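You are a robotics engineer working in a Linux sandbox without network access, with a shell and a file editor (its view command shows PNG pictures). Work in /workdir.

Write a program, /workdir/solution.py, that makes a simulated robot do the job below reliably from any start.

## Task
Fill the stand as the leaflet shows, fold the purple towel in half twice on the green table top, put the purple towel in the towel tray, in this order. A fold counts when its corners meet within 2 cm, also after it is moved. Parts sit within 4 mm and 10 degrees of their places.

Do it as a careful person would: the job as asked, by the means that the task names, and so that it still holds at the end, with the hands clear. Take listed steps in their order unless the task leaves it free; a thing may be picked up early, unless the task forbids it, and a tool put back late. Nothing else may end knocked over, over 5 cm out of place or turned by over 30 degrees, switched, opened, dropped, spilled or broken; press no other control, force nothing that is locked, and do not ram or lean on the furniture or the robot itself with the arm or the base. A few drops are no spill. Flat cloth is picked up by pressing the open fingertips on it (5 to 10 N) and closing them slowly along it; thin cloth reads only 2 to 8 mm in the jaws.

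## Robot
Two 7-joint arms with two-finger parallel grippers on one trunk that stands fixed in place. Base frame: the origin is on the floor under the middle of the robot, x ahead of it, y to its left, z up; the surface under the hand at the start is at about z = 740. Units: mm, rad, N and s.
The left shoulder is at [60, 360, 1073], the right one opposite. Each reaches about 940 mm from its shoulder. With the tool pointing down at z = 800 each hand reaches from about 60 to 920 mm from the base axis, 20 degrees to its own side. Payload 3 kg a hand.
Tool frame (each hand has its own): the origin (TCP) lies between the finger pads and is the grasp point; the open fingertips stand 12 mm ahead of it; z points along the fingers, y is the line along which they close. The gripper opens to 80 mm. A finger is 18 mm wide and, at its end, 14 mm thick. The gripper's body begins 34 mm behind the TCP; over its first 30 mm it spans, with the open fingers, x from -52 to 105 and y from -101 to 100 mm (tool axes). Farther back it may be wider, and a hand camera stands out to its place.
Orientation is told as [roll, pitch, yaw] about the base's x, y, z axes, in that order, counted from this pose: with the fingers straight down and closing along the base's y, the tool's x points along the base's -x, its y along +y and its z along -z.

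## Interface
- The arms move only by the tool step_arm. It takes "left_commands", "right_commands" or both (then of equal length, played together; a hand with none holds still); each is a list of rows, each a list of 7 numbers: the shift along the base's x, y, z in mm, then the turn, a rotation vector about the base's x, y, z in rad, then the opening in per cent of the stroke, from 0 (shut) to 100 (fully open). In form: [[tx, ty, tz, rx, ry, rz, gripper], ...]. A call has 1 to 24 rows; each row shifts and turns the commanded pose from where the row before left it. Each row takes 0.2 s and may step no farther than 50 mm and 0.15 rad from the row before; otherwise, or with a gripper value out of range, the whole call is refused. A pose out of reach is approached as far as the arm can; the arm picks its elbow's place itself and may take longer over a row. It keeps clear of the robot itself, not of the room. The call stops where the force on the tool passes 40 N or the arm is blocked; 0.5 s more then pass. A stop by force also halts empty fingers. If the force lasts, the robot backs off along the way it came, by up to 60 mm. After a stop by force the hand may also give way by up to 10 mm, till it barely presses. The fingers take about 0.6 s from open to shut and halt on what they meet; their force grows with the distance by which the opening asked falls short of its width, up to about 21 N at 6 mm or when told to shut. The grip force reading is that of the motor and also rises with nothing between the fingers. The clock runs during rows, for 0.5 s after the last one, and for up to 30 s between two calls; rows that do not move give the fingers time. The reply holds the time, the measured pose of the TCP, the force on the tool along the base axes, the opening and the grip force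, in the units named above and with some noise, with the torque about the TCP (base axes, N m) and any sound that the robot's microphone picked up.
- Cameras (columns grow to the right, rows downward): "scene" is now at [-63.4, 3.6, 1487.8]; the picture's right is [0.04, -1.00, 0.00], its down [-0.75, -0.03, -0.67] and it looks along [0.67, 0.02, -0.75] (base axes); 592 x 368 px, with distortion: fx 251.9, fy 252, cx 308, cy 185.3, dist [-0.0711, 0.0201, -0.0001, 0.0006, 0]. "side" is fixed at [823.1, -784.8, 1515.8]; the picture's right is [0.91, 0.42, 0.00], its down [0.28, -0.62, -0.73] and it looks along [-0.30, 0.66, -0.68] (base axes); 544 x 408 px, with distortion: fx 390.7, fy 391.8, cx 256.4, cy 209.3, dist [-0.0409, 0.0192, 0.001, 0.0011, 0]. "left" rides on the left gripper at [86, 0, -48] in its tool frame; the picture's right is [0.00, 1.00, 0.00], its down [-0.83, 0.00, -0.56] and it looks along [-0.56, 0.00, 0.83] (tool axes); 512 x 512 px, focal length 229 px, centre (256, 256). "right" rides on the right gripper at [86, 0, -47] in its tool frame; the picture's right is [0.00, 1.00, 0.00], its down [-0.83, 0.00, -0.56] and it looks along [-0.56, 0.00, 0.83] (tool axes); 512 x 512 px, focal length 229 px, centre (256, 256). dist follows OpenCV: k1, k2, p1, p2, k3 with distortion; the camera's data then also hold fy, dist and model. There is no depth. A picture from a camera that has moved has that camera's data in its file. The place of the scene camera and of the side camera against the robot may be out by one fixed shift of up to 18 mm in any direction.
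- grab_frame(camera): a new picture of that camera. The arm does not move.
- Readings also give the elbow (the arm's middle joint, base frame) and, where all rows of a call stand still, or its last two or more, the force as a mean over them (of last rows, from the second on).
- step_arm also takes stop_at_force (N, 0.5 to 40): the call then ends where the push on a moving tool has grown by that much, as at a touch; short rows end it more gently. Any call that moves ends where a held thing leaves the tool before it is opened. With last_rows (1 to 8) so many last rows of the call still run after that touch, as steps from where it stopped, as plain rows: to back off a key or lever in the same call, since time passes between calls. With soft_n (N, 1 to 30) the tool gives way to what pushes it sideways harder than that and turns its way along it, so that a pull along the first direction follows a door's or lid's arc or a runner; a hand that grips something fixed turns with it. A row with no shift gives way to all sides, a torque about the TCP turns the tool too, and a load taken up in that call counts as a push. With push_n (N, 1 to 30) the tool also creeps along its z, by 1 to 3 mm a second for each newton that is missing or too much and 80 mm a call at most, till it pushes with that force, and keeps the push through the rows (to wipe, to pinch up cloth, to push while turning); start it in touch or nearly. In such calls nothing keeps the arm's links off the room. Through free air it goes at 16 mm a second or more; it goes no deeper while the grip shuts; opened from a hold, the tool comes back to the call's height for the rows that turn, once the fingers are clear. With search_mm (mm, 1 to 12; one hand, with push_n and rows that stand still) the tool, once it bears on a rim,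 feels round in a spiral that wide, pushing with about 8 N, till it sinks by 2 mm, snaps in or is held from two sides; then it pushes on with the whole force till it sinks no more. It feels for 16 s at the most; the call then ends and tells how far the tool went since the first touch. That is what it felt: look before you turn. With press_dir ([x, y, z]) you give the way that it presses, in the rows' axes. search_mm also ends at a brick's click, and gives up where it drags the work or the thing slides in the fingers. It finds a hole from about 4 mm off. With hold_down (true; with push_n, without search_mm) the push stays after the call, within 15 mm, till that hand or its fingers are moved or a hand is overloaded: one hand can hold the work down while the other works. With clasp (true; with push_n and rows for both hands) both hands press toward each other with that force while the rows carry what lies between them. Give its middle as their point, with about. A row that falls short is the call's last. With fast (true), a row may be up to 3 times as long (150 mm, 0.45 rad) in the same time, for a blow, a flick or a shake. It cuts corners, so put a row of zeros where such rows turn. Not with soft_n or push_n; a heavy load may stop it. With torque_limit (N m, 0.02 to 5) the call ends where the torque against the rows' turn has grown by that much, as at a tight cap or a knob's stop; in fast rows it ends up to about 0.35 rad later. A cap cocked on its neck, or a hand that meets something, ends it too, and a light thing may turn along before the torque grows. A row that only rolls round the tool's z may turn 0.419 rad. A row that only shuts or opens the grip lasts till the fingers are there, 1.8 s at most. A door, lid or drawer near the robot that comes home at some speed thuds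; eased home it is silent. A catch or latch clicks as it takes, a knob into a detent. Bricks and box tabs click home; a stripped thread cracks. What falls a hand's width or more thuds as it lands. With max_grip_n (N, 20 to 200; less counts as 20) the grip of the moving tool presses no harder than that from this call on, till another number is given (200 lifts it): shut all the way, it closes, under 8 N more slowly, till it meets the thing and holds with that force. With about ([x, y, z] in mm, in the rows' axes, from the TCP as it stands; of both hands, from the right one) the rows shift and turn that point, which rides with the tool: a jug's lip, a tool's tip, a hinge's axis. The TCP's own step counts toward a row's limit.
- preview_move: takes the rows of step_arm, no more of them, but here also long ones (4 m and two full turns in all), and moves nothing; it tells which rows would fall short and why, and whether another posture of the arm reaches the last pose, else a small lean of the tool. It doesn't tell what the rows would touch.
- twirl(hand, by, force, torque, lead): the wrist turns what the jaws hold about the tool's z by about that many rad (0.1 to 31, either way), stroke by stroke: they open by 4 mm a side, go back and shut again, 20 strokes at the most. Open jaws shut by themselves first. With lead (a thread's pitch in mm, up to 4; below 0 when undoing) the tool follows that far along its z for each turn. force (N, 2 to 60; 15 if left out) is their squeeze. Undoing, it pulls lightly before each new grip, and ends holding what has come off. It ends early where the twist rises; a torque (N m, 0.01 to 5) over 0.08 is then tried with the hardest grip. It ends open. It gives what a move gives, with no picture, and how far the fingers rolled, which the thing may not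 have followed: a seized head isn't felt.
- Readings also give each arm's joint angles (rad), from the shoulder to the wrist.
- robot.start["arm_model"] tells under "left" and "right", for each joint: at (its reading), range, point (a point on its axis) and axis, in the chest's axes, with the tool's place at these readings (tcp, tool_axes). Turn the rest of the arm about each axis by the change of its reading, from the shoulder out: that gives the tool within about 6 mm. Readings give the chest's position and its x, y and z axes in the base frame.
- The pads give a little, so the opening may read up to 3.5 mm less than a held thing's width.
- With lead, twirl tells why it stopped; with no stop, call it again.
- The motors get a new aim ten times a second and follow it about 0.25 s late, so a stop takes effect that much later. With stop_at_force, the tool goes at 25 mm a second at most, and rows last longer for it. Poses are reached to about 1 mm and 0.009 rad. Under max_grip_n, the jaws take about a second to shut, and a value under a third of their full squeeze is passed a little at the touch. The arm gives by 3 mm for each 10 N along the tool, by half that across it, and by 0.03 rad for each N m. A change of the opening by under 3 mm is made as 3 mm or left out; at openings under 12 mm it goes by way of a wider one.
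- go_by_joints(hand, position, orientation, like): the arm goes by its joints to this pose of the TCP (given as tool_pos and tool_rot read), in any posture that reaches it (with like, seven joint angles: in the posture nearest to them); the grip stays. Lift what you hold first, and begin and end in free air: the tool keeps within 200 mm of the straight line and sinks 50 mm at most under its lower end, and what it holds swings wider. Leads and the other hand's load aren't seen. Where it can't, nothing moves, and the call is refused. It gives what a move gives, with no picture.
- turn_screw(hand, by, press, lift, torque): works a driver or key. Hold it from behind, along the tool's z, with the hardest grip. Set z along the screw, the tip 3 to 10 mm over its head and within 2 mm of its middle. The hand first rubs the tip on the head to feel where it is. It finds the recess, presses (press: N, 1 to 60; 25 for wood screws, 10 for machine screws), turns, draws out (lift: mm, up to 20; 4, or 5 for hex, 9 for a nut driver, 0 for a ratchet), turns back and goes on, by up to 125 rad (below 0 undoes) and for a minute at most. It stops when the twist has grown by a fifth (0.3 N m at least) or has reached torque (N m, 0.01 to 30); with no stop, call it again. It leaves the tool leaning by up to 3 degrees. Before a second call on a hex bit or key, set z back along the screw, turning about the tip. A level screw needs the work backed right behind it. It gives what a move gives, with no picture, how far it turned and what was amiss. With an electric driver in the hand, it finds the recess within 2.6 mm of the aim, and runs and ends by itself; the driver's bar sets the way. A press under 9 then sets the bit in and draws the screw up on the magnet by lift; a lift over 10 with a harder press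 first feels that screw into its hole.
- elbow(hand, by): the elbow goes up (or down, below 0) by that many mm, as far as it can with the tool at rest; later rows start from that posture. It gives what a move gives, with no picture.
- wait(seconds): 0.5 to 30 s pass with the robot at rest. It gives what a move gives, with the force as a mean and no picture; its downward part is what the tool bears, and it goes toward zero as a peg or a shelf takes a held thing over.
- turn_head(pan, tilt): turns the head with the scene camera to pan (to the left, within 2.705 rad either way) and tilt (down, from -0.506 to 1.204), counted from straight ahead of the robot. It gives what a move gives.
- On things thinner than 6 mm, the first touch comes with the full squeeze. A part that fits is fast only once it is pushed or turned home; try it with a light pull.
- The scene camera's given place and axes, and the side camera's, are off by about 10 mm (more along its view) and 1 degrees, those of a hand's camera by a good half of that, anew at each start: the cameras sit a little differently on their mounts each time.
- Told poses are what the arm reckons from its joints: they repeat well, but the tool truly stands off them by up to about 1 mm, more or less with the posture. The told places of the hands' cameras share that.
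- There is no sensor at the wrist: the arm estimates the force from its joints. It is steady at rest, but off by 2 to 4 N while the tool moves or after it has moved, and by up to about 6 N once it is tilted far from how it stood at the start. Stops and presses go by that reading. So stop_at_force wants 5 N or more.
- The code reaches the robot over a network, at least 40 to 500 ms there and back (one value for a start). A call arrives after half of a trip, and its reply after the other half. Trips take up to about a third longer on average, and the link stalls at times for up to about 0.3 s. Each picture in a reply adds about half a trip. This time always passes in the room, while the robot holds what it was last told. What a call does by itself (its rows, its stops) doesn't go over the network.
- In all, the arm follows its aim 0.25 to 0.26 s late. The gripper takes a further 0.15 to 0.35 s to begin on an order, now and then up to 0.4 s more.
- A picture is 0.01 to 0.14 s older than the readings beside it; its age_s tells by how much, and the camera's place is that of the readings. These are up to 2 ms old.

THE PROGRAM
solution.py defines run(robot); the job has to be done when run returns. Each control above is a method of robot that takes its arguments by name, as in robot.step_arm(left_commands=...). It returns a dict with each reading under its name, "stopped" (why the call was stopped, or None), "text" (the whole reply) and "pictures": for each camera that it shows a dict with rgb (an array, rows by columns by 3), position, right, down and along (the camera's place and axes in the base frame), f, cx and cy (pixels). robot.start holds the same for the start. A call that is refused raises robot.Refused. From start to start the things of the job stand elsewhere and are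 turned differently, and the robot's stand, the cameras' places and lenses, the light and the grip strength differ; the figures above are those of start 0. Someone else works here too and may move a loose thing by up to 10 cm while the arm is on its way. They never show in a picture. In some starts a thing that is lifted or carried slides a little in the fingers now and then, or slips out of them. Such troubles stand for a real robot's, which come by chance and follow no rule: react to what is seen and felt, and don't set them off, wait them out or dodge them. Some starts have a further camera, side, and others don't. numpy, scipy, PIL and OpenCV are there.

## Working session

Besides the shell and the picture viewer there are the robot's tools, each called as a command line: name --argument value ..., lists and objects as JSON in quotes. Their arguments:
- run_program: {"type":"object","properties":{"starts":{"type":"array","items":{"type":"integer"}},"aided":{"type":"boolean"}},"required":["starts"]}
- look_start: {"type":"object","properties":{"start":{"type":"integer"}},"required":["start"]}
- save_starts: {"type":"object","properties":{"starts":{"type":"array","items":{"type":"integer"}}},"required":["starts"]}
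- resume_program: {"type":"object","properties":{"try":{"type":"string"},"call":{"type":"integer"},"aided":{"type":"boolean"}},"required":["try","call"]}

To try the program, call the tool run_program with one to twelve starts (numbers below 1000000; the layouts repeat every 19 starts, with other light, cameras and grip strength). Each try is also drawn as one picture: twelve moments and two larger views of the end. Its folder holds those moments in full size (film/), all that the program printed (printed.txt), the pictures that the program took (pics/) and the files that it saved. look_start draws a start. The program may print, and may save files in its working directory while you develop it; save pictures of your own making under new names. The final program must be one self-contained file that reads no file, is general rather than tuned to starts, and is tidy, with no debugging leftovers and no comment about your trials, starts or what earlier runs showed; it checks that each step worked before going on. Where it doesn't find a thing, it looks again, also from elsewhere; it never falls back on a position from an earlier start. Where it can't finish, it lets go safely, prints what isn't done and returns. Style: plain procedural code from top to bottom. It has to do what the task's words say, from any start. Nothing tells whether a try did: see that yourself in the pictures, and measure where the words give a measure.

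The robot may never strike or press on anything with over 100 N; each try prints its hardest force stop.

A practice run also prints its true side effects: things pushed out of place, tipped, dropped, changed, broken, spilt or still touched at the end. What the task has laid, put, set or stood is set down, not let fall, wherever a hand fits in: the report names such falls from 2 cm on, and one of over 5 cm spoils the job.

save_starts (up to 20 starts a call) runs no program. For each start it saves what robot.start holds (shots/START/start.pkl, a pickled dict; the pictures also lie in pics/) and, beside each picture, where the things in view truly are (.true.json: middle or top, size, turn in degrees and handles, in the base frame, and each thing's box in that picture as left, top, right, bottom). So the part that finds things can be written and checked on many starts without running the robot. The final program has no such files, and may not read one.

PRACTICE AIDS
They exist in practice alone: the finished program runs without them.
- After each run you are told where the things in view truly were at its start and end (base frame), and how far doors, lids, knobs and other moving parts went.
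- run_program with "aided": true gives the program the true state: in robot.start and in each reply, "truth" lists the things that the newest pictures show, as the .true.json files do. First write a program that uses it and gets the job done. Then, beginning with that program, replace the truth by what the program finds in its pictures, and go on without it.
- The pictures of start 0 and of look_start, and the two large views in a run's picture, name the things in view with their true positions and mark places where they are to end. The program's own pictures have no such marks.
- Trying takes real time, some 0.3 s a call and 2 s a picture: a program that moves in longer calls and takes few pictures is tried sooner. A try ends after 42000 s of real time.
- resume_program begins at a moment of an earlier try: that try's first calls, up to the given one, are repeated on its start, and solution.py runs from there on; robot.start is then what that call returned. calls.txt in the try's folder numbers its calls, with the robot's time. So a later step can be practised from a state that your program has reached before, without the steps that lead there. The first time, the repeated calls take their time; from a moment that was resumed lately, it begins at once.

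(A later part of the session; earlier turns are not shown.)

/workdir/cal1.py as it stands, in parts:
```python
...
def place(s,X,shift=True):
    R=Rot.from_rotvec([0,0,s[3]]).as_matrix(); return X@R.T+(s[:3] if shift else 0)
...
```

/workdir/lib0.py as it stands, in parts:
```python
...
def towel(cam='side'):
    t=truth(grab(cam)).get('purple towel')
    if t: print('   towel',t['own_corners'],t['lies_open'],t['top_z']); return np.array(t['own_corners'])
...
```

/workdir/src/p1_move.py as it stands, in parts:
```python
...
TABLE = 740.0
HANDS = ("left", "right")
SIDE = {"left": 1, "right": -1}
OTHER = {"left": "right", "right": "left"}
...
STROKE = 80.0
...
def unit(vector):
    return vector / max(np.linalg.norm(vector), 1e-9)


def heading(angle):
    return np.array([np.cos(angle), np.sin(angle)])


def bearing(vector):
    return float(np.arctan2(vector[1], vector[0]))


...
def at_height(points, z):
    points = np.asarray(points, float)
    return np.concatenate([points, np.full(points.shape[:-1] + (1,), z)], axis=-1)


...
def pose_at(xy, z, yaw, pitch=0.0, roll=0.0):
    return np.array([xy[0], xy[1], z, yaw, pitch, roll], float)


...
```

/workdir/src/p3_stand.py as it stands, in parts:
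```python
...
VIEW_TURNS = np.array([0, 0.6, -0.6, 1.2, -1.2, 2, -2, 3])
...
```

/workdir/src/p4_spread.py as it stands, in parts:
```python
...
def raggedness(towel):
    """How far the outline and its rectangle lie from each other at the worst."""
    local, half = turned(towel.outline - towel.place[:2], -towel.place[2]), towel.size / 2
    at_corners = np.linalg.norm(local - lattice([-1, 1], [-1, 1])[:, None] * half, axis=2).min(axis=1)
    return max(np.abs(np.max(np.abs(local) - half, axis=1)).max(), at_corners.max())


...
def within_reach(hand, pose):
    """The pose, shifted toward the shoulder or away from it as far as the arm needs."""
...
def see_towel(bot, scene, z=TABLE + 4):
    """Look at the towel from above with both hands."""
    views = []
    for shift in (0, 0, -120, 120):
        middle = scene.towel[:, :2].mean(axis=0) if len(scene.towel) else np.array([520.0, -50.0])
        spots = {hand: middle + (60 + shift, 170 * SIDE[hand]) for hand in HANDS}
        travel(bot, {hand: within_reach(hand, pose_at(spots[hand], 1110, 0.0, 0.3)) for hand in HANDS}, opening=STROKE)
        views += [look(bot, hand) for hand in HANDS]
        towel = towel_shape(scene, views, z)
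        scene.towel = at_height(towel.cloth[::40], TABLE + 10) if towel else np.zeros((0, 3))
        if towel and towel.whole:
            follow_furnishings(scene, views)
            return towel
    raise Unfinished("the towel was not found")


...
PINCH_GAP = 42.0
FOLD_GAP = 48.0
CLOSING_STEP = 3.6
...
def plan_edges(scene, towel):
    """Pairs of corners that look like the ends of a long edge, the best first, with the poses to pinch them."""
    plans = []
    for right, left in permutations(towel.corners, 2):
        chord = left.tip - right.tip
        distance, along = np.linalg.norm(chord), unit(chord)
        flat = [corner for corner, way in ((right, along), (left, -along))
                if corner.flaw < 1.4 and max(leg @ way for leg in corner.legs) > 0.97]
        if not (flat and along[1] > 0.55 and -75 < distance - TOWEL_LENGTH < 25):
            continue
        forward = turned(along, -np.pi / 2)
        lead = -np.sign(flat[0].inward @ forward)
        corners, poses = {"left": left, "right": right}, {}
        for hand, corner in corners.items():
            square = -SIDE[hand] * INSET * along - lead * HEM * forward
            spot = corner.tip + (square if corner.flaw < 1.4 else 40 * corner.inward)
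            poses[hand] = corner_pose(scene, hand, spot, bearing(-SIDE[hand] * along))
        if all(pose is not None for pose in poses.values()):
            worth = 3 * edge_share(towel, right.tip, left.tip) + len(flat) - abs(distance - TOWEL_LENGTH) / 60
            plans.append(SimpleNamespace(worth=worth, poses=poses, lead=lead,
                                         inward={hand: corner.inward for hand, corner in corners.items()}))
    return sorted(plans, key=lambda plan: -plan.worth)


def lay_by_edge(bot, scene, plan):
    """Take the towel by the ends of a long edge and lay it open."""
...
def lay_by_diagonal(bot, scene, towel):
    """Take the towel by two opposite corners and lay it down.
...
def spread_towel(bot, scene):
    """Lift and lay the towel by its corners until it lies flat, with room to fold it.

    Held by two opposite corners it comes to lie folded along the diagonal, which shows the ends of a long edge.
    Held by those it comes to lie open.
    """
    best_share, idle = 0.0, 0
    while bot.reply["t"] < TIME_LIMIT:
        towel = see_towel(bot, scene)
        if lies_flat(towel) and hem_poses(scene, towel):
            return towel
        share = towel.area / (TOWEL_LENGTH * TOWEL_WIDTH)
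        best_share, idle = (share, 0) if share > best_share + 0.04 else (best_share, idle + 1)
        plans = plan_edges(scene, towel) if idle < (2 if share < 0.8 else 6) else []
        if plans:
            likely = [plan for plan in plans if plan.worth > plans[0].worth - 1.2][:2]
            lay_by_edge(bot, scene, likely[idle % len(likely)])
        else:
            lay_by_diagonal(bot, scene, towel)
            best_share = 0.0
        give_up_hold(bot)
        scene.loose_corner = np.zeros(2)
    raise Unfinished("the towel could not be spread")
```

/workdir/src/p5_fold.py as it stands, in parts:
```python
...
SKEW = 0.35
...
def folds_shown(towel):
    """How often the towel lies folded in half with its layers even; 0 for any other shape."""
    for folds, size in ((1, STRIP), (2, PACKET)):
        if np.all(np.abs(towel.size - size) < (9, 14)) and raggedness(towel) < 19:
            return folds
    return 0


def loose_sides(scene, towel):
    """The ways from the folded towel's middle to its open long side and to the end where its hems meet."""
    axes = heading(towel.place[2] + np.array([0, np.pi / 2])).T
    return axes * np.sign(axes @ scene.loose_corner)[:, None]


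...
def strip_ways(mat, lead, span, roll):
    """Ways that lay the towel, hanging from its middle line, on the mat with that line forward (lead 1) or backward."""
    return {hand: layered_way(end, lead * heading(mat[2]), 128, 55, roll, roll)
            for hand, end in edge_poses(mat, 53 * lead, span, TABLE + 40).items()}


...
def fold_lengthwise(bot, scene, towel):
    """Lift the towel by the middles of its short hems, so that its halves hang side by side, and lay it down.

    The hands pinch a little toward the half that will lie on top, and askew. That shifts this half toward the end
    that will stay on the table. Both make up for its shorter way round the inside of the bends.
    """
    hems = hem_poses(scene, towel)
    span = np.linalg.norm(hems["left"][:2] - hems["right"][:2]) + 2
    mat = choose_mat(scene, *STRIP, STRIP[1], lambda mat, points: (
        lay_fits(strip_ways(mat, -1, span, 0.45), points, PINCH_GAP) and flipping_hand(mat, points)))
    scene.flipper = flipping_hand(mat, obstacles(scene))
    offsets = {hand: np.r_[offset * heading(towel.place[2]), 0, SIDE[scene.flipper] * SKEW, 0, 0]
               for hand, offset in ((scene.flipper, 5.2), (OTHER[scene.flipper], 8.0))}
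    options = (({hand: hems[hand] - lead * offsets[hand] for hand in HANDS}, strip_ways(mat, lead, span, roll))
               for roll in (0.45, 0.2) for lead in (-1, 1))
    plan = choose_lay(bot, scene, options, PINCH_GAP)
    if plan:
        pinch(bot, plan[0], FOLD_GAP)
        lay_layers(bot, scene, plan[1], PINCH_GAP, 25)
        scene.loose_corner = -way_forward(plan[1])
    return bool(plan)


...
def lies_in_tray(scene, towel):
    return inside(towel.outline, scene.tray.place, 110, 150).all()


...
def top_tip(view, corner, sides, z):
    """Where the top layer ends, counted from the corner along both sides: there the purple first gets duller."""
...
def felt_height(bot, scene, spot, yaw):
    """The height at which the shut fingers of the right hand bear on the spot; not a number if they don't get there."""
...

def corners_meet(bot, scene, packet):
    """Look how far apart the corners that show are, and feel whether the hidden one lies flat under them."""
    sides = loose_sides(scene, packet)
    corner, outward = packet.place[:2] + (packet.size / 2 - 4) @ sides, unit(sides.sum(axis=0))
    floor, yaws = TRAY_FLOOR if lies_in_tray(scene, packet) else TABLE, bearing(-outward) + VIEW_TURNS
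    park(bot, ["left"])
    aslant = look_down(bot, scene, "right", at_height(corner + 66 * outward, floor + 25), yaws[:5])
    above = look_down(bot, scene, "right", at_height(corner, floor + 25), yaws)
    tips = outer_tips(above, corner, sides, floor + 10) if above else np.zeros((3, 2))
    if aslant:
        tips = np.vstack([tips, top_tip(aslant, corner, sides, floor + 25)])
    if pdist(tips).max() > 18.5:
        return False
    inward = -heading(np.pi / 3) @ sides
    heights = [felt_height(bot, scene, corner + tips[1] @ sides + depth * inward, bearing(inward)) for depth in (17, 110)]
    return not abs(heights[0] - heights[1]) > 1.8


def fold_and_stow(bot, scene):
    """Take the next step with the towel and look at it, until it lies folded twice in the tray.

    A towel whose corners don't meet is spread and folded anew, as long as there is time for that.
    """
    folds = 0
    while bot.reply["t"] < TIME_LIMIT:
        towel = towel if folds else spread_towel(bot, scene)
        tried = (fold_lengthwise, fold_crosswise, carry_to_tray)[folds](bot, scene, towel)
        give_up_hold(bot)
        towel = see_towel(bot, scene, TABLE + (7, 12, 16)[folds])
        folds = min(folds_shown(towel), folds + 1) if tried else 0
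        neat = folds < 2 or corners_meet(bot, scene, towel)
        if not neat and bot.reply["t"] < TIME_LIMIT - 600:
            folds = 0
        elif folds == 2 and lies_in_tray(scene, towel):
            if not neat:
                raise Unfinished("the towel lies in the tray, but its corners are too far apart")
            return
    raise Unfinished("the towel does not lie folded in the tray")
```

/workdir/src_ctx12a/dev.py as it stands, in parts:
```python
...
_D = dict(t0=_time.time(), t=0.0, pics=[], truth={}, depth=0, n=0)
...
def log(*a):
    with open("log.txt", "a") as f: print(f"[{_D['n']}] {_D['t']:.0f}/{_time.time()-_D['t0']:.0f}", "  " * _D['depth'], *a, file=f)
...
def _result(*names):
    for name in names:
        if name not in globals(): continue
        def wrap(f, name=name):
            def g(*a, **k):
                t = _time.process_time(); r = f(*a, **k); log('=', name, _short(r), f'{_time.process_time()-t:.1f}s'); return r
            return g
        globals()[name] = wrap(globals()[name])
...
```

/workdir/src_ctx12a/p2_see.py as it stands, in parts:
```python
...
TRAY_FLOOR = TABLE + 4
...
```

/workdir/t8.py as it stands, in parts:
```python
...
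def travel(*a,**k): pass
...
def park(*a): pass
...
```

```bash
cd /workdir && cp -r src src_ctx13a && python3 - <<'E'
import re
def sub(path, old, new):
    s = open(path).read(); assert s.count(old) == 1, (path, old, s.count(old)); open(path, 'w').write(s.replace(old, new))
p4, p5 = 'src/p4_spread.py', 'src/p5_fold.py'
sub(p4, 'FOLD_GAP = 48.0', 'FOLD_GAP = 50.0')
sub(p4, '''        travel(bot, {hand: within_reach(hand, pose_at(spots[hand], 1110, 0.0, 0.3)) for hand in HANDS}, opening=STROKE)
''', '''        goals = {hand: within_reach(hand, pose_at(spots[hand], 1110, 0.0, 0.3)) for hand in HANDS}
        if not travel(bot, goals, opening=STROKE):
            park(bot, HANDS)
            travel(bot, goals, opening=STROKE)
''')
sub(p4, '''    """Pairs of corners that look like the ends of a long edge, the best first, with the poses to pinch them."""''',
        '''    """Pairs of corners that look like the ends of a long edge, with the poses to pinch them."""''')
sub(p4, '''    return sorted(plans, key=lambda plan: -plan.worth)


def lay_by_edge''', '''    return plans


def lay_by_edge''')
sub(p4, '''    Held by those it comes to lie open.
    """
    best_share, idle = 0.0, 0
''', '''    Held by those it comes to lie open. The long edges take turns, which draws out the pleats that a pinch leaves.
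    """
    best_share, idle, last_lead = 0.0, 0, 0
''')
sub(p4, '''        plans = plan_edges(scene, towel) if idle < (2 if share < 0.8 else 6) else []
        if plans:
            likely = [plan for plan in plans if plan.worth > plans[0].worth - 1.2][:2]
            lay_by_edge(bot, scene, likely[idle % len(likely)])
        else:
            lay_by_diagonal(bot, scene, towel)
            best_share = 0.0
''', '''        plans = plan_edges(scene, towel) if idle < (2 if best_share < 0.8 else 8) else []
        if plans:
            plan = max(plans, key=lambda plan: plan.worth - 1.6 * (plan.lead == last_lead))
            lay_by_edge(bot, scene, plan)
            last_lead = plan.lead
        else:
            lay_by_diagonal(bot, scene, towel)
            best_share, last_lead = 0.0, 0
''')
sub(p5, '''        if np.all(np.abs(towel.size - size) < (9, 14)) and raggedness(towel) < 19:''',
        '''        if np.abs(towel.size - size).max() < 9.5 and raggedness(towel) < 19:''')
sub(p5, '''    The hands pinch a little toward the half that will lie on top, and askew. That shifts this half toward the end
    that will stay on the table. Both make up for its shorter way round the inside of the bends.
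''', '''    The hands pinch askew. That shifts the upper half toward the end that will stay on the table, and so makes up
    for its shorter way round the inside of the second bend.
''')
sub(p5, '''    offsets = {hand: np.r_[offset * heading(towel.place[2]), 0, SIDE[scene.flipper] * SKEW, 0, 0]
               for hand, offset in ((scene.flipper, 5.2), (OTHER[scene.flipper], 8.0))}
    options = (({hand: hems[hand] - lead * offsets[hand] for hand in HANDS}, strip_ways(mat, lead, span, roll))
''', '''    skew = np.array([0, 0, 0, SIDE[scene.flipper] * SKEW, 0, 0])
    options = (({hand: hems[hand] - lead * skew for hand in HANDS}, strip_ways(mat, lead, span, roll))
''')
s = open(p5).read(); a = s.index('def corners_meet'); b = s.index('def fold_and_stow')
s = s[:a] + '''def corners_meet(bot, scene, packet):
    """Feel whether the hidden corner lies flat under the others, and look how far apart these are."""
    sides = loose_sides(scene, packet)
    corner, inward = packet.place[:2] + (packet.size / 2 - 4) @ sides, -heading(np.pi / 3) @ sides
    park(bot, ["left"])
    at_middle, at_corner = (felt_height(bot, scene, corner + depth * inward, bearing(inward)) for depth in (110, 19))
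    if abs(at_middle - at_corner - 1.1) > 1.7:
        return False
    outward = unit(sides.sum(axis=0))
    floor, yaws = TRAY_FLOOR if lies_in_tray(scene, packet) else TABLE, bearing(-outward) + VIEW_TURNS
    aslant = look_down(bot, scene, "right", at_height(corner + 66 * outward, floor + 25), yaws[:5])
    above = look_down(bot, scene, "right", at_height(corner, floor + 25), yaws)
    tips = outer_tips(above, corner, sides, floor + 10) if above else np.zeros((3, 2))
    if aslant:
        tips = np.vstack([tips, top_tip(aslant, corner, sides, floor + 25)])
    return pdist(tips).max() < 18.5


''' + s[b:]
open(p5, 'w').write(s)
E
cat > src/exp.py <<'E'

def _true_local(corner, sides):
    t = _D['truth'].get('purple towel')
    if not t: return ''
    C = np.array(t['own_corners'], float); C = C[np.argsort(-C[:, 2], kind='stable')]
    return f"{((C[:, :2] - corner) @ sides.T).round().astype(int).tolist()} z {(C[:, 2] - TABLE).astype(int).tolist()} MAX {pdist(C[:, :2]).max():.1f}"
_result('top_tip', 'felt_height')
_cm, _ot, _ld = corners_meet, outer_tips, look_down
def outer_tips(*a):
    r = _ot(*a); log('= outer_tips', r.tolist()); return r
def look_down(bot, scene, hand, target, yaws):
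    v = _ld(bot, scene, hand, target, yaws)
    if hand == 'right':
        if v: _D['pics'][-1].update(tag='aslant' if len(yaws) == 5 else 'above', **_D['cinfo'])
        else: log('   NO SHOT', len(yaws))
    return v
def corners_meet(bot, scene, packet):
    sides = loose_sides(scene, packet); corner = packet.place[:2] + (packet.size / 2 - 4) @ sides; intray = lies_in_tray(scene, packet)
    _D['cinfo'] = dict(corner=corner, sides=sides, intray=intray)
    log('   CHECK', int(intray), _true_local(corner, sides))
    r = _cm(bot, scene, packet); log('   VERDICT', r, _true_local(corner, sides))
    return r
E
./build.sh src/dev.py src/exp.py && cat t22.py | head -50; cat t8.py | head -40
```

```text
1929 solution.py
exec(open('/workdir/fake.py').read())
F=Fake(); bot,scene=restore(_Proxy(F)); bot.table_tone={'left':np.array([-.15,-.18,4.97]),'right':np.array([-.13,-.2,4.93])}
F.k=48; F.held=4; t=spread_towel(bot,scene); print(fold_lengthwise(bot,scene,t),scene.loose_corner)
F.k=53; t=see_towel(bot,scene,TABLE+7); print(folds_shown(t),fold_crosswise(bot,scene,t),scene.loose_corner)
F.k=58; t=see_towel(bot,scene,TABLE+12); F.held=0; print(corners_meet(bot,scene,t)); F.held=12; print(carry_to_tray(bot,scene,t),scene.loose_corner)
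F.k=64; F.held=0; t=see_towel(bot,scene,TABLE+16); print(folds_shown(t),lies_in_tray(scene,t),corners_meet(bot,scene,t),_D['t'])
exec(open("off.py").read())
can_follow=lambda *a: True
got={}
def pinch(bot,picks,gap,*a): got['picks']=picks
def lay_layers(bot,scene,ways,*a): got['ways']=ways; return True
def finger_gap(*a): return 12
def travel(*a,**k): pass
def release(*a,**k): pass
def park(*a): pass
def look(*a): pass
def follow_furnishings(*a): pass
def tool_pose(bot,h): return got['picks'][h]
def holding(bot): return ['right']
def move(*a,**k): return True
def take_hold(*a): return False
def take_corner(*a): return None
_cm=choose_mat
def choose_mat(scene,w,a,b,k):
    t=time.time()
    try: m=_cm(scene,w,a,b,k)
    except Unfinished: out.append('NOROOM'); raise
    got['mat']=m; P=obstacles(scene)[:,:2]; L=turned(P-m[:2],-m[2]); ln=(a+b)/2+(b-a)*L[:,0]/w
    out.append(f"({m[0]:.0f} {m[1]:.0f} {np.degrees(m[2]):.0f}) room {np.maximum(np.abs(L[:,0])-w/2,np.abs(L[:,1])-ln/2).min():.0f} {time.time()-t:.1f}s"); return m
def rect(place,size):
    c=np.array([(-1,-1),(1,-1),(1,1),(-1,1),(-1,-1)])*np.array(size)/2
    o=even_outline(placed(np.vstack([np.linspace(a,b,200) for a,b in zip(c,c[1:])]),place))
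    return SimpleNamespace(place=np.array(place),size=np.array(size,float),outline=o,corners=[])
for i in range(19):
    bot,scene=true_scene(i); out=[f'{i} front {scene.table[0,0]:.0f}']
    for p in scene.parts: p.place,p.seated,p.lift=seat_of(scene,p),True,6.
    for f in (lambda: lay_by_diagonal(bot,scene,rect((500,0,0),(100,100))),*(lambda l=l: lay_by_edge(bot,scene,SimpleNamespace(lead=l,poses=0,inward=0)) for l in (-1,1))):
        try: f()
        except Unfinished: pass
    try:
      if fold_lengthwise(bot,scene,rect(got['mat'],(274,457))):
        w=got['ways']; m=got['mat']; f=way_forward(w); out.append(f"{scene.flipper[0]} f1 {f[0]:.0f} r{abs(w['left'][0,5]):.1f}")
        if fold_crosswise(bot,scene,rect(m,STRIP)):
            if carry_to_tray(bot,scene,rect(np.r_[m[:2]+114*loose_sides(scene,rect(m,STRIP))[1],m[2]],PACKET)):
                w=got['ways']['right']; out.append(f"fwd {way_forward(got['ways'])[0]:.0f} reach {reach_margin('right',got['picks']['right']):.0f} yaws {got['picks']['right'][3]:.1f} {w[0,3]:.1f}")
            else: out.append('NO CARRY')
```

```bash
cd /workdir && cat fake.py | head -40; python3 t22.py 2>&1 | tail -8; python3 t8.py 2>&1 | cut -c1-220
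```

```text
# a kinematic stand-in for the robot, to exercise code paths offline
import sys,os,pickle,numpy as np
from scipy.spatial.transform import Rotation as Rn
os.makedirs('/tmp/999_start50',exist_ok=True)
S=pickle.load(open('/workdir/shots/12/start.pkl','rb')); P=pickle.load(open('/workdir/runs/034_start50/pics.pkl','rb'))
src=open('/workdir/solution.py').read(); os.chdir('/tmp/999_start50'); open('log.txt','w'); exec(src); exec(open('/workdir/src/state.py').read())
class Fake:
    Refused=type('Refused',(Exception,),{})
    def __init__(s): s.start=dict(S); s.r=dict(S); s.k=58; s.held=8.0; s.yaw={'left':0.,'right':0.}
    def step_arm(s,**k):
        r=dict(s.r)
        for h in HANDS:
            rows=k.get(h+'_commands') or []; assert len(rows)<=24
            for row in rows:
                assert np.linalg.norm(row[:3])<=50 and np.linalg.norm(row[3:6])<=.15 and 0<=row[6]<=100,row
                r[h+'_tool_pos']=list(np.array(r[h+'_tool_pos'])+row[:3]); r[h+'_tool_rot']=list((Rn.from_rotvec(row[3:6])*Rn.from_euler('xyz',r[h+'_tool_rot'])).as_euler('xyz'))
                s.yaw[h]=near_angle(r[h+'_tool_rot'][2],s.yaw[h]); r[h+'_finger_gap']=max(row[6]*.8,s.held); r['t']+=.2
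            j=list(r[h+'_joint angles']); j[6]=SIDE[h]*(s.yaw[h]-middle_yaw(h,np.array(r[h+'_tool_pos'])))-np.pi/4; r[h+'_joint angles']=j
        r['stopped']=None; r['text']=''; s.r=r; return r
    def preview_move(s,**k): return dict(text='ok')
    def grab_frame(s,camera):
        p=[p for p in P[s.k:s.k+2] if p['hand']==camera][0]; return dict(s.r,pictures={camera:p['pic']},truth=p['truth'])
True [ 0.91 -0.42]
1 False [ 0.91 -0.42]
False
True [0.61 0.79]
2 True False 112.00000000000105
0 front 355 | (546 -3 0) room 36 0.2s | (546 -18 0) room 36 0.3s | (546 -18 0) room 36 0.2s | (495 -24 0) room 46 2.9s | r f1 -1 r0.5 | fwd 1 reach 57 yaws 0.0 -1.3
1 front 205 | (561 90 35) room 19 0.3s | (465 114 -15) room 25 0.2s | (465 114 -15) room 25 0.2s | (594 15 30) room 43 1.7s | r f1 -1 r0.5 | fwd -1 reach 56 yaws 0.5 1.2
2 front 355 | (546 0 0) room 68 0.2s | (546 0 0) room 51 0.2s | (546 0 0) room 51 0.2s | (510 -33 0) room 86 3.9s | r f1 -1 r0.5 | fwd 1 reach 54 yaws 0.0 -2.0
3 front 305 | (496 0 0) room 99 0.2s | (496 0 0) room 69 0.2s | (496 0 0) room 69 0.2s | (484 -15 0) room 98 2.8s | r f1 -1 r0.5 | fwd 1 reach 56 yaws 0.0 -1.6
4 front 305 | (496 0 0) room 65 0.2s | (496 0 0) room 43 0.2s | (496 0 0) room 43 0.2s | (475 -9 0) room 56 3.4s | r f1 -1 r0.5 | fwd 1 reach 57 yaws 0.0 -1.9
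5 front 405 | (596 0 0) room 38 0.1s | (557 -9 0) room 15 0.5s | (557 -9 0) room 15 0.4s | (518 39 0) room 36 2.1s | l f1 -1 r0.5 | fwd 1 reach 219 yaws 0.0 2.0
6 front 355 | (531 174 0) room 36 0.2s | (546 168 0) room 36 0.2s | (546 168 0) room 36 0.2s | (624 162 0) room 38 0.8s | l f1 -1 r0.5 | fwd 1 reach 136 yaws 0.0 1.1
7 front 255 | (467 -18 15) room 14 2.3s | (437 -21 0) room 16 0.3s | (437 -21 0) room 16 0.3s | (401 -21 15) room 21 3.6s | r f1 -1 r0.5 | fwd -1 reach 141 yaws 0.3 1.9
8 front 305 | (496 0 0) room 37 0.2s | (481 -48 0) room 47 0.4s | (481 -48 0) room 47 0.5s | (484 -15 0) room 41 1.2s | r f1 -1 r0.5 | fwd 1 reach 56 yaws 0.0 -1.4
9 front 305 | (496 0 0) room 40 0.2s | (496 0 0) room 38 0.2s | (496 0 0) room 38 0.2s | (466 3 0) room 37 2.6s | l f1 -1 r0.5 | fwd 1 reach 161 yaws 0.0 1.5
10 front 205 | (438 18 0) room 2 0.3s | (453 -3 -5) room 18 0.2s | (453 -3 -5) room 18 0.2s | (459 24 30) room 43 0.3s | r f1 -1 r0.5 | fwd -1 reach 118 yaws 0.5 1.4
11 front 205 | (444 126 -10) room 26 0.6s | (468 123 0) room 25 0.3s | (468 123 0) room 25 0.3s | (453 129 -30) room 29 1.0s | l f1 -1 r0.5 | fwd -1 reach 121 yaws -0.5 -1.5
12 front 355 | (528 -57 0) room 33 0.2s | (534 -30 5) room 24 0.7s | (534 -30 5) room 24 0.6s | (537 -51 20) room 36 6.5s | r f1 -1 r0.5 | fwd 1 reach 107 yaws 0.3 -1.5
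13 front 255 | (467 0 0) room 63 0.2s | (455 -6 0) room 57 0.3s | (455 -6 0) room 57 0.3s | (446 0 0) room 56 0.4s | l f1 -1 r0.5 | fwd -1 reach 142 yaws 0.0 -1.9
14 front 305 | (496 0 0) room 93 0.2s | (496 0 0) room 62 0.2s | (496 0 0) room 62 0.2s | (484 -15 0) room 79 3.1s | r f1 -1 r0.5 | fwd 1 reach 56 yaws 0.0 -1.6
15 front 305 | (496 0 0) room 75 0.2s | (496 -6 0) room 49 0.3s | (496 -6 0) room 49 0.3s | (484 -15 0) room 72 4.2s | r f1 -1 r0.5 | fwd 1 reach 56 yaws 0.0 -1.3
16 front 305 | (496 0 0) room 91 0.2s | (496 0 0) room 91 0.2s | (496 0 0) room 91 0.2s | (484 -15 0) room 98 2.9s | r f1 -1 r0.5 | fwd 1 reach 56 yaws 0.0 -1.6
17 front 305 | (460 -33 0) room 16 0.1s | (514 -54 -10) room 18 0.2s | (514 -54 -10) room 18 0.2s | (451 -6 0) room 35 0.3s | r f1 -1 r0.5 | fwd -1 reach 68 yaws 0.0 1.4
18 front 355 | (531 -39 0) room 35 0.2s | (546 -75 0) room 35 0.2s | (546 -75 0) room 35 0.2s | (486 -45 0) room 36 1.0s | r f1 -1 r0.5 | fwd 1 reach 78 yaws 0.0 -1.8
```

run_program --starts '[200,201,202,203,204,205,206,207,208,209,210,211]' --aided true

```text
start 200: the program ran to its end; ended at 632 s after 319 calls; force stops 0; side effects: none; picture: runs/050_start200/film.png
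truly, at the start (base frame, mm): guest stand middle [473.0, 354.0, 751.0], turned 34.0 degrees; guest beaker middle [399.0, 549.0, 778.0], turned 111.0 degrees; small shampoo bottle middle [297.0, 307.0, 778.0], turned -72.0 degrees; small bath foam bottle middle [326.0, 134.0, 778.0], turned 83.0 degrees; small lotion bottle middle [328.0, 414.0, 778.0], turned 42.0 degrees; guest soap middle [571.0, 122.0, 751.0], turned -43.0 degrees; purple towel middle [402.0, -19.0, 762.0], its own corners [[298.0, -80.0, 743.0], [398.0, -110.0, 767.0], [566.0, -50.0, 743.0], [342.0, -89.0, 781.0]], 26% lying open; green table top top [565.0, 0.0, 740.0], turned -90.0 degrees; towel tray top [478.0, -371.0, 744.0], turned -99.0 degrees; guest stand leaflet middle [718.0, 426.0, 873.0], turned -87.0 degrees; towel tray middle [478.0, -371.0, 752.0], turned -99.0 degrees
truly, at the end (base frame, mm): guest stand middle [476.0, 356.0, 751.0], turned 31.0 degrees; guest beaker middle [445.0, 409.0, 784.0], turned 85.0 degrees; small shampoo bottle middle [443.0, 329.0, 784.0], turned -92.0 degrees; small bath foam bottle middle [480.0, 352.0, 784.0], turned 161.0 degrees; small lotion bottle middle [516.0, 373.0, 784.0], turned 54.0 degrees; guest soap middle [509.0, 301.0, 757.0], turned 31.0 degrees; purple towel middle [475.0, -355.0, 755.0], its own corners [[373.0, -296.0, 747.0], [361.0, -290.0, 752.0], [360.0, -292.0, 759.0], [377.0, -289.0, 764.0]], 28% lying open; green table top top [565.0, 0.0, 740.0], turned -90.0 degrees; towel tray top [478.0, -371.0, 744.0], turned -99.0 degrees; towel tray middle [478.0, -371.0, 752.0], turned -99.0 degrees

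start 201: the program ran to its end; ended at 619 s after 300 calls; force stops 0; side effects: none; picture: runs/050_start201/film.png
truly, at the start (base frame, mm): guest stand middle [526.0, 491.0, 751.0], turned 123.0 degrees; guest beaker middle [577.0, 168.0, 778.0], turned 138.0 degrees; small shampoo bottle middle [579.0, 44.0, 778.0], turned 18.0 degrees; small bath foam bottle middle [447.0, 130.0, 778.0], turned 0.0 degrees; small lotion bottle middle [349.0, 294.0, 778.0], turned 117.0 degrees; guest soap middle [293.0, 432.0, 751.0], turned 61.0 degrees; purple towel middle [505.0, -19.0, 762.0], its own corners [[388.0, -28.0, 743.0], [464.0, -88.0, 747.0], [631.0, -124.0, 743.0], [415.0, -30.0, 801.0]], 27% lying open; green table top top [565.0, 0.0, 740.0], turned -90.0 degrees; towel tray top [466.0, -246.0, 744.0], turned -87.0 degrees; towel tray middle [466.0, -246.0, 752.0], turned -87.0 degrees; guest stand leaflet middle [757.0, 350.0, 873.0], turned -90.0 degrees
truly, at the end (base frame, mm): guest stand middle [522.0, 492.0, 751.0], turned 124.0 degrees; guest beaker middle [470.0, 455.0, 784.0], turned -179.0 degrees; small shampoo bottle middle [552.0, 460.0, 784.0], turned 63.0 degrees; small bath foam bottle middle [527.0, 496.0, 784.0], turned -26.0 degrees; small lotion bottle middle [503.0, 531.0, 784.0], turned 165.0 degrees; guest soap middle [576.0, 528.0, 757.0], turned -55.0 degrees; purple towel middle [473.0, -255.0, 756.0], its own corners [[358.0, -315.0, 758.0], [362.0, -311.0, 764.0], [364.0, -308.0, 747.0], [350.0, -303.0, 753.0]], 27% lying open; green table top top [565.0, 0.0, 740.0], turned -90.0 degrees; towel tray top [466.0, -246.0, 744.0], turned -87.0 degrees

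start 202: the program ran to its end; ended at 1928 s after 800 calls; force stops 0; side effects: none; picture: runs/050_start202/film.png
truly, at the start (base frame, mm): guest stand middle [561.0, 299.0, 751.0], turned -79.0 degrees; guest beaker middle [383.0, 213.0, 778.0], turned 125.0 degrees; small shampoo bottle middle [571.0, 80.0, 778.0], turned -26.0 degrees; small bath foam bottle middle [625.0, 8.0, 778.0], turned 130.0 degrees; small lotion bottle middle [741.0, 168.0, 778.0], turned 42.0 degrees; guest soap middle [444.0, 67.0, 751.0], turned -154.0 degrees; purple towel middle [576.0, -147.0, 760.0], its own corners [[460.0, -173.0, 743.0], [541.0, -231.0, 763.0], [712.0, -233.0, 743.0], [488.0, -190.0, 784.0]], 26% lying open; green table top top [715.0, -150.0, 740.0], turned -90.0 degrees; towel tray top [561.0, -456.0, 744.0], turned -88.0 degrees; towel tray middle [561.0, -456.0, 752.0], turned -88.0 degrees
truly, at the end (base frame, mm): guest stand middle [561.0, 299.0, 751.0], turned -79.0 degrees; guest beaker middle [623.0, 312.0, 784.0], turned 141.0 degrees; small shampoo bottle middle [546.0, 341.0, 784.0], turned -4.0 degrees; small bath foam bottle middle [555.0, 298.0, 784.0], turned 173.0 degrees; small lotion bottle middle [563.0, 256.0, 784.0], turned 39.0 degrees; guest soap middle [497.0, 286.0, 757.0], turned -79.0 degrees; purple towel middle [570.0, -463.0, 756.0], its own corners [[682.0, -506.0, 747.0], [697.0, -512.0, 752.0], [694.0, -506.0, 758.0], [677.0, -502.0, 766.0]], 27% lying open; green table top top [715.0, -150.0, 740.0], turned -90.0 degrees; towel tray top [561.0, -456.0, 744.0], turned -88.0 degrees; towel tray middle [561.0, -456.0, 752.0], turned -88.0 degrees
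Stopped: the towel lies in the tray, but its corners are too far apart. Not done: folding the towel and putting it in the tray; a last look at the stand.

start 203: the program ran to its end; ended at 1217 s after 561 calls; force stops 0; side effects: none; picture: runs/050_start203/film.png
truly, at the start (base frame, mm): guest stand middle [540.0, 385.0, 751.0], turned 173.0 degrees; guest beaker middle [565.0, 142.0, 778.0], turned 73.0 degrees; small shampoo bottle middle [410.0, 269.0, 778.0], turned 180.0 degrees; small bath foam bottle middle [301.0, 193.0, 778.0], turned 175.0 degrees; small lotion bottle middle [349.0, 278.0, 778.0], turned 148.0 degrees; guest soap middle [356.0, 124.0, 751.0], turned -114.0 degrees; purple towel middle [470.0, -171.0, 761.0], its own corners [[352.0, -160.0, 743.0], [419.0, -235.0, 749.0], [578.0, -300.0, 743.0], [381.0, -175.0, 803.0]], 26% lying open; green table top top [615.0, -150.0, 740.0], turned -90.0 degrees; towel tray top [449.0, -499.0, 744.0], turned -107.0 degrees; guest stand leaflet middle [862.0, 159.0, 873.0], turned -91.0 degrees; towel tray middle [449.0, -499.0, 752.0], turned -107.0 degrees
truly, at the end (base frame, mm): guest stand middle [540.0, 384.0, 751.0], turned 174.0 degrees; guest beaker middle [535.0, 321.0, 784.0], turned 97.0 degrees; small shampoo bottle middle [583.0, 386.0, 784.0], turned 116.0 degrees; small bath foam bottle middle [541.0, 390.0, 784.0], turned -83.0 degrees; small lotion bottle middle [498.0, 395.0, 784.0], turned -113.0 degrees; guest soap middle [547.0, 451.0, 757.0], turned 174.0 degrees; purple towel middle [440.0, -493.0, 756.0], its own corners [[357.0, -408.0, 765.0], [347.0, -403.0, 760.0], [342.0, -405.0, 753.0], [355.0, -409.0, 747.0]], 27% lying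 open; green table top top [615.0, -150.0, 740.0], turned -90.0 degrees; towel tray top [449.0, -499.0, 744.0], turned -107.0 degrees; towel tray middle [449.0, -499.0, 752.0], turned -107.0 degrees

start 204: the program ran to its end; ended at 2108 s after 942 calls; force stops 1, the hardest at 40 N; side effects: none; picture: runs/050_start204/film.png
truly, at the start (base frame, mm): guest stand middle [663.0, 394.0, 751.0], turned 8.0 degrees; guest beaker middle [618.0, 178.0, 778.0], turned 121.0 degrees; small shampoo bottle middle [525.0, 288.0, 778.0], turned -18.0 degrees; small bath foam bottle middle [500.0, 374.0, 778.0], turned -17.0 degrees; small lotion bottle middle [465.0, 505.0, 778.0], turned -40.0 degrees; guest soap middle [467.0, 192.0, 751.0], turned -87.0 degrees; purple towel middle [556.0, -87.0, 761.0], its own corners [[461.0, -153.0, 743.0], [559.0, -178.0, 764.0], [688.0, -157.0, 744.0], [501.0, -161.0, 786.0]], 26% lying open; green table top top [665.0, 0.0, 740.0], turned -90.0 degrees; towel tray top [512.0, -415.0, 744.0], turned -87.0 degrees; towel tray middle [512.0, -415.0, 752.0], turned -87.0 degrees
truly, at the end (base frame, mm): guest stand middle [663.0, 394.0, 751.0], turned 8.0 degrees; guest beaker middle [655.0, 458.0, 784.0], turned 154.0 degrees; small shampoo bottle middle [621.0, 382.0, 784.0], turned -66.0 degrees; small bath foam bottle middle [663.0, 389.0, 784.0], turned -5.0 degrees; small lotion bottle middle [706.0, 394.0, 784.0], turned -19.0 degrees; guest soap middle [671.0, 330.0, 757.0], turned 8.0 degrees; purple towel middle [504.0, -411.0, 756.0], its own corners [[387.0, -372.0, 760.0], [387.0, -351.0, 753.0], [388.0, -360.0, 748.0], [407.0, -353.0, 747.0]], 26% lying open; green table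 top top [665.0, 0.0, 740.0], turned -90.0 degrees; towel tray top [512.0, -415.0, 744.0], turned -87.0 degrees; towel tray middle [512.0, -415.0, 752.0], turned -87.0 degrees
Stopped: the towel lies in the tray, but its corners are too far apart. Not done: folding the towel and putting it in the tray; a last look at the stand.

start 205: the program ran to its end; ended at 530 s after 279 calls; force stops 0; side effects: none; picture: runs/050_start205/film.png
truly, at the start (base frame, mm): guest stand middle [602.0, 351.0, 751.0], turned -101.0 degrees; guest beaker middle [634.0, 189.0, 778.0], turned 41.0 degrees; small shampoo bottle middle [612.0, -38.0, 778.0], turned -111.0 degrees; small bath foam bottle middle [431.0, 120.0, 778.0], turned 130.0 degrees; small lotion bottle middle [634.0, 33.0, 778.0], turned -171.0 degrees; guest soap middle [491.0, 204.0, 751.0], turned 105.0 degrees; purple towel middle [592.0, -145.0, 762.0], its own corners [[489.0, -209.0, 743.0], [591.0, -234.0, 766.0], [743.0, -191.0, 743.0], [532.0, -211.0, 798.0]], 25% lying open; green table top top [665.0, -150.0, 740.0], turned -90.0 degrees; towel tray top [613.0, -576.0, 744.0], turned -72.0 degrees; guest stand leaflet middle [838.0, 179.0, 873.0], turned -94.0 degrees; towel tray middle [613.0, -576.0, 752.0], turned -72.0 degrees
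truly, at the end (base frame, mm): guest stand middle [602.0, 351.0, 751.0], turned -101.0 degrees; guest beaker middle [664.0, 339.0, 784.0], turned 67.0 degrees; small shampoo bottle middle [605.0, 395.0, 784.0], turned -79.0 degrees; small bath foam bottle middle [596.0, 353.0, 784.0], turned -121.0 degrees; small lotion bottle middle [586.0, 310.0, 784.0], turned 144.0 degrees; guest soap middle [538.0, 364.0, 757.0], turned 79.0 degrees; purple towel middle [621.0, -584.0, 756.0], its own corners [[742.0, -602.0, 747.0], [754.0, -598.0, 754.0], [748.0, -598.0, 761.0], [740.0, -595.0, 768.0]], 27% lying open; green table top top [665.0, -150.0, 740.0], turned -90.0 degrees; towel tray top [613.0, -576.0, 744.0], turned -72.0 degrees; towel tray middle [613.0, -576.0, 752.0], turned -72.0 degrees

start 206: the program ran to its end; ended at 1560 s after 756 calls; force stops 0; side effects: none; picture: runs/050_start206/film.png
truly, at the start (base frame, mm): guest stand middle [574.0, 473.0, 751.0], turned 146.0 degrees; guest beaker middle [628.0, 104.0, 778.0], turned 12.0 degrees; small shampoo bottle middle [607.0, 198.0, 778.0], turned 25.0 degrees; small bath foam bottle middle [383.0, 168.0, 778.0], turned 1.0 degrees; small lotion bottle middle [388.0, 444.0, 778.0], turned -44.0 degrees; guest soap middle [415.0, 284.0, 751.0], turned 54.0 degrees; purple towel middle [497.0, -61.0, 762.0], its own corners [[399.0, -107.0, 743.0], [506.0, -156.0, 762.0], [653.0, -125.0, 743.0], [432.0, -110.0, 802.0]], 27% lying open; green table top top [665.0, -50.0, 740.0], turned -90.0 degrees; towel tray top [613.0, -491.0, 744.0], turned -94.0 degrees; guest stand leaflet middle [847.0, 249.0, 873.0], turned -85.0 degrees; towel tray middle [613.0, -491.0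, 752.0], turned -94.0 degrees
truly, at the end (base frame, mm): guest stand middle [574.0, 473.0, 751.0], turned 146.0 degrees; guest beaker middle [540.0, 420.0, 784.0], turned 53.0 degrees; small shampoo bottle middle [613.0, 455.0, 784.0], turned 79.0 degrees; small bath foam bottle middle [578.0, 479.0, 784.0], turned -4.0 degrees; small lotion bottle middle [542.0, 503.0, 784.0], turned -1.0 degrees; guest soap middle [609.0, 528.0, 757.0], turned 146.0 degrees; purple towel middle [624.0, -498.0, 755.0], its own corners [[728.0, -559.0, 747.0], [745.0, -558.0, 750.0], [740.0, -559.0, 758.0], [731.0, -556.0, 764.0]], 27% lying open; green table top top [665.0, -50.0, 740.0], turned -90.0 degrees; towel tray top [613.0, -491.0, 744.0], turned -94.0 degrees; towel tray middle [613.0, -491.0, 752.0], turned -94.0 degrees

start 207: the program ran to its end; ended at 944 s after 395 calls; force stops 1, the hardest at 42 N; side effects: none; picture: runs/050_start207/film.png
truly, at the start (base frame, mm): guest stand middle [606.0, 298.0, 751.0], turned -165.0 degrees; guest beaker middle [657.0, 11.0, 778.0], turned -55.0 degrees; small shampoo bottle middle [365.0, 174.0, 778.0], turned -34.0 degrees; small bath foam bottle middle [366.0, -25.0, 778.0], turned -20.0 degrees; small lotion bottle middle [532.0, 61.0, 778.0], turned -33.0 degrees; guest soap middle [444.0, 282.0, 751.0], turned 116.0 degrees; purple towel middle [577.0, -92.0, 761.0], its own corners [[462.0, -123.0, 743.0], [548.0, -165.0, 747.0], [721.0, -181.0, 743.0], [494.0, -120.0, 806.0]], 25% lying open; towel tray top [544.0, -424.0, 744.0], turned -99.0 degrees; towel tray middle [544.0, -424.0, 752.0], turned -99.0 degrees; guest stand leaflet middle [859.0, 264.0, 873.0], turned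 -86.0 degrees
truly, at the end (base frame, mm): guest stand middle [606.0, 298.0, 751.0], turned -165.0 degrees; guest beaker middle [622.0, 237.0, 784.0], turned -40.0 degrees; small shampoo bottle middle [645.0, 315.0, 784.0], turned -33.0 degrees; small bath foam bottle middle [603.0, 304.0, 784.0], turned 54.0 degrees; small lotion bottle middle [562.0, 292.0, 784.0], turned 39.0 degrees; guest soap middle [587.0, 361.0, 757.0], turned 16.0 degrees; purple towel middle [539.0, -417.0, 755.0], its own corners [[430.0, -346.0, 756.0], [439.0, -351.0, 766.0], [444.0, -344.0, 747.0], [426.0, -344.0, 749.0]], 27% lying open; green table top top [665.0, -100.0, 740.0], turned -90.0 degrees; towel tray top [544.0, -424.0, 744.0], turned -99.0 degrees; towel tray middle [544.0, -424.0, 752.0], turned -99.0 degrees

start 208: the program ran to its end; ended at 556 s after 272 calls; force stops 0; side effects: none; picture: runs/050_start208/film.png
truly, at the start (base frame, mm): guest stand middle [626.0, 273.0, 751.0], turned -102.0 degrees; guest beaker middle [671.0, 82.0, 778.0], turned 99.0 degrees; small shampoo bottle middle [416.0, 327.0, 778.0], turned 62.0 degrees; small bath foam bottle middle [473.0, 289.0, 778.0], turned -102.0 degrees; small lotion bottle middle [761.0, 415.0, 778.0], turned -51.0 degrees; guest soap middle [433.0, -36.0, 751.0], turned -146.0 degrees; purple towel middle [557.0, -100.0, 760.0], its own corners [[440.0, -125.0, 743.0], [525.0, -172.0, 747.0], [704.0, -191.0, 743.0], [471.0, -142.0, 788.0]], 26% lying open; green table top top [715.0, -100.0, 740.0], turned -90.0 degrees; towel tray top [698.0, -479.0, 744.0], turned -104.0 degrees; towel tray middle [698.0, -479.0, 752.0], turned -104.0 degrees
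truly, at the end (base frame, mm): guest stand middle [626.0, 273.0, 751.0], turned -102.0 degrees; guest beaker middle [689.0, 259.0, 784.0], turned 110.0 degrees; small shampoo bottle middle [629.0, 316.0, 784.0], turned 91.0 degrees; small bath foam bottle middle [620.0, 274.0, 784.0], turned -8.0 degrees; small lotion bottle middle [611.0, 232.0, 784.0], turned -131.0 degrees; guest soap middle [562.0, 286.0, 757.0], turned -102.0 degrees; purple towel middle [695.0, -490.0, 756.0], its own corners [[796.0, -566.0, 747.0], [771.0, -576.0, 747.0], [784.0, -575.0, 766.0], [797.0, -577.0, 750.0]], 27% lying open; green table top top [715.0, -100.0, 740.0], turned -90.0 degrees; towel tray top [698.0, -479.0, 744.0], turned -104.0 degrees

start 209: the program ran to its end; ended at 755 s after 356 calls; force stops 0; side effects: none; picture: runs/050_start209/film.png
truly, at the start (base frame, mm): guest stand middle [621.0, 357.0, 751.0], turned -34.0 degrees; guest beaker middle [516.0, 108.0, 778.0], turned -171.0 degrees; small shampoo bottle middle [479.0, 258.0, 778.0], turned 31.0 degrees; small bath foam bottle middle [402.0, 232.0, 778.0], turned 41.0 degrees; small lotion bottle middle [478.0, 12.0, 778.0], turned -44.0 degrees; guest soap middle [617.0, 87.0, 751.0], turned 84.0 degrees; purple towel middle [623.0, -148.0, 761.0], its own corners [[509.0, -176.0, 743.0], [607.0, -242.0, 752.0], [782.0, -231.0, 743.0], [541.0, -181.0, 800.0]], 27% lying open; green table top top [715.0, -100.0, 740.0], turned -90.0 degrees; towel tray top [656.0, -424.0, 744.0], turned -77.0 degrees; towel tray middle [656.0, -424.0, 752.0], turned -77.0 degrees; guest stand leaflet middle [883.0, 141.0, 873.0], turned -81.0 degrees
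truly, at the end (base frame, mm): guest stand middle [621.0, 357.0, 751.0], turned -34.0 degrees; guest beaker middle [658.0, 409.0, 784.0], turned -130.0 degrees; small shampoo bottle middle [581.0, 375.0, 784.0], turned 56.0 degrees; small bath foam bottle middle [617.0, 352.0, 784.0], turned 114.0 degrees; small lotion bottle middle [653.0, 328.0, 784.0], turned -7.0 degrees; guest soap middle [585.0, 301.0, 757.0], turned 146.0 degrees; purple towel middle [664.0, -428.0, 756.0], its own corners [[786.0, -451.0, 764.0], [791.0, -459.0, 757.0], [794.0, -450.0, 752.0], [777.0, -464.0, 747.0]], 26% lying open; green table top top [715.0, -100.0, 740.0], turned -90.0 degrees; towel tray top [656.0, -424.0, 744.0], turned -77.0 degrees

start 210: the program ran to its end; ended at 952 s after 458 calls; force stops 0; side effects: none; picture: runs/050_start210/film.png
truly, at the start (base frame, mm): guest stand middle [527.0, 441.0, 751.0], turned -114.0 degrees; guest beaker middle [437.0, 192.0, 778.0], turned 94.0 degrees; small shampoo bottle middle [330.0, 216.0, 778.0], turned 102.0 degrees; small bath foam bottle middle [260.0, 142.0, 778.0], turned -73.0 degrees; small lotion bottle middle [553.0, 171.0, 778.0], turned 123.0 degrees; guest soap middle [258.0, 316.0, 751.0], turned -96.0 degrees; purple towel middle [488.0, -20.0, 760.0], its own corners [[371.0, -45.0, 743.0], [452.0, -91.0, 747.0], [630.0, -122.0, 743.0], [400.0, -33.0, 804.0]], 27% lying open; green table top top [565.0, 0.0, 740.0], turned -90.0 degrees; towel tray top [429.0, -271.0, 744.0], turned -113.0 degrees; towel tray middle [429.0, -271.0, 752.0], turned -113.0 degrees; guest stand leaflet middle [805.0, 355.0, 873.0], turned -85.0 degrees
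truly, at the end (base frame, mm): guest stand middle [533.0, 448.0, 751.0], turned -117.0 degrees; guest beaker middle [591.0, 420.0, 784.0], turned 130.0 degrees; small shampoo bottle middle [548.0, 490.0, 784.0], turned 152.0 degrees; small bath foam bottle middle [528.0, 452.0, 784.0], turned 100.0 degrees; small lotion bottle middle [509.0, 414.0, 784.0], turned -119.0 degrees; guest soap middle [476.0, 480.0, 757.0], turned -117.0 degrees; purple towel middle [416.0, -276.0, 755.0], its own corners [[296.0, -278.0, 747.0], [284.0, -280.0, 750.0], [287.0, -282.0, 757.0], [300.0, -292.0, 769.0]], 26% lying open; green table top top [565.0, 0.0, 740.0], turned -90.0 degrees; towel tray top [429.0, -271.0, 744.0], turned -113.0 degrees; towel tray middle [429.0, -271.0, 752.0], turned -113.0 degrees

start 211: the program ran to its end; ended at 486 s after 250 calls; force stops 0; side effects: none; picture: runs/050_start211/film.png
truly, at the start (base frame, mm): guest stand middle [627.0, 390.0, 751.0], turned 35.0 degrees; guest beaker middle [691.0, 15.0, 778.0], turned -153.0 degrees; small shampoo bottle middle [539.0, 35.0, 778.0], turned -157.0 degrees; small bath foam bottle middle [491.0, 101.0, 778.0], turned -105.0 degrees; small lotion bottle middle [565.0, 182.0, 778.0], turned -109.0 degrees; guest soap middle [444.0, 198.0, 751.0], turned 31.0 degrees; purple towel middle [632.0, -106.0, 763.0], its own corners [[521.0, -160.0, 743.0], [632.0, -199.0, 767.0], [789.0, -146.0, 743.0], [570.0, -166.0, 793.0]], 26% lying open; green table top top [715.0, -100.0, 740.0], turned -90.0 degrees; towel tray top [603.0, -534.0, 744.0], turned -117.0 degrees; guest stand leaflet middle [912.0, 212.0, 873.0], turned -97.0 degrees; towel tray middle [603.0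, -534.0, 752.0], turned -117.0 degrees
truly, at the end (base frame, mm): guest stand middle [628.0, 390.0, 751.0], turned 35.0 degrees; guest beaker middle [591.0, 441.0, 784.0], turned -118.0 degrees; small shampoo bottle middle [595.0, 360.0, 784.0], turned -127.0 degrees; small bath foam bottle middle [631.0, 384.0, 784.0], turned -31.0 degrees; small lotion bottle middle [667.0, 409.0, 784.0], turned -30.0 degrees; guest soap middle [664.0, 336.0, 757.0], turned 34.0 degrees; purple towel middle [616.0, -548.0, 755.0], its own corners [[684.0, -645.0, 747.0], [694.0, -656.0, 753.0], [695.0, -650.0, 759.0], [688.0, -644.0, 765.0]], 27% lying open; green table top top [715.0, -100.0, 740.0], turned -90.0 degrees; towel tray top [603.0, -534.0, 744.0], turned -117.0 degrees; towel tray middle [603.0, -534.0, 752.0], turned -117.0 degrees
```

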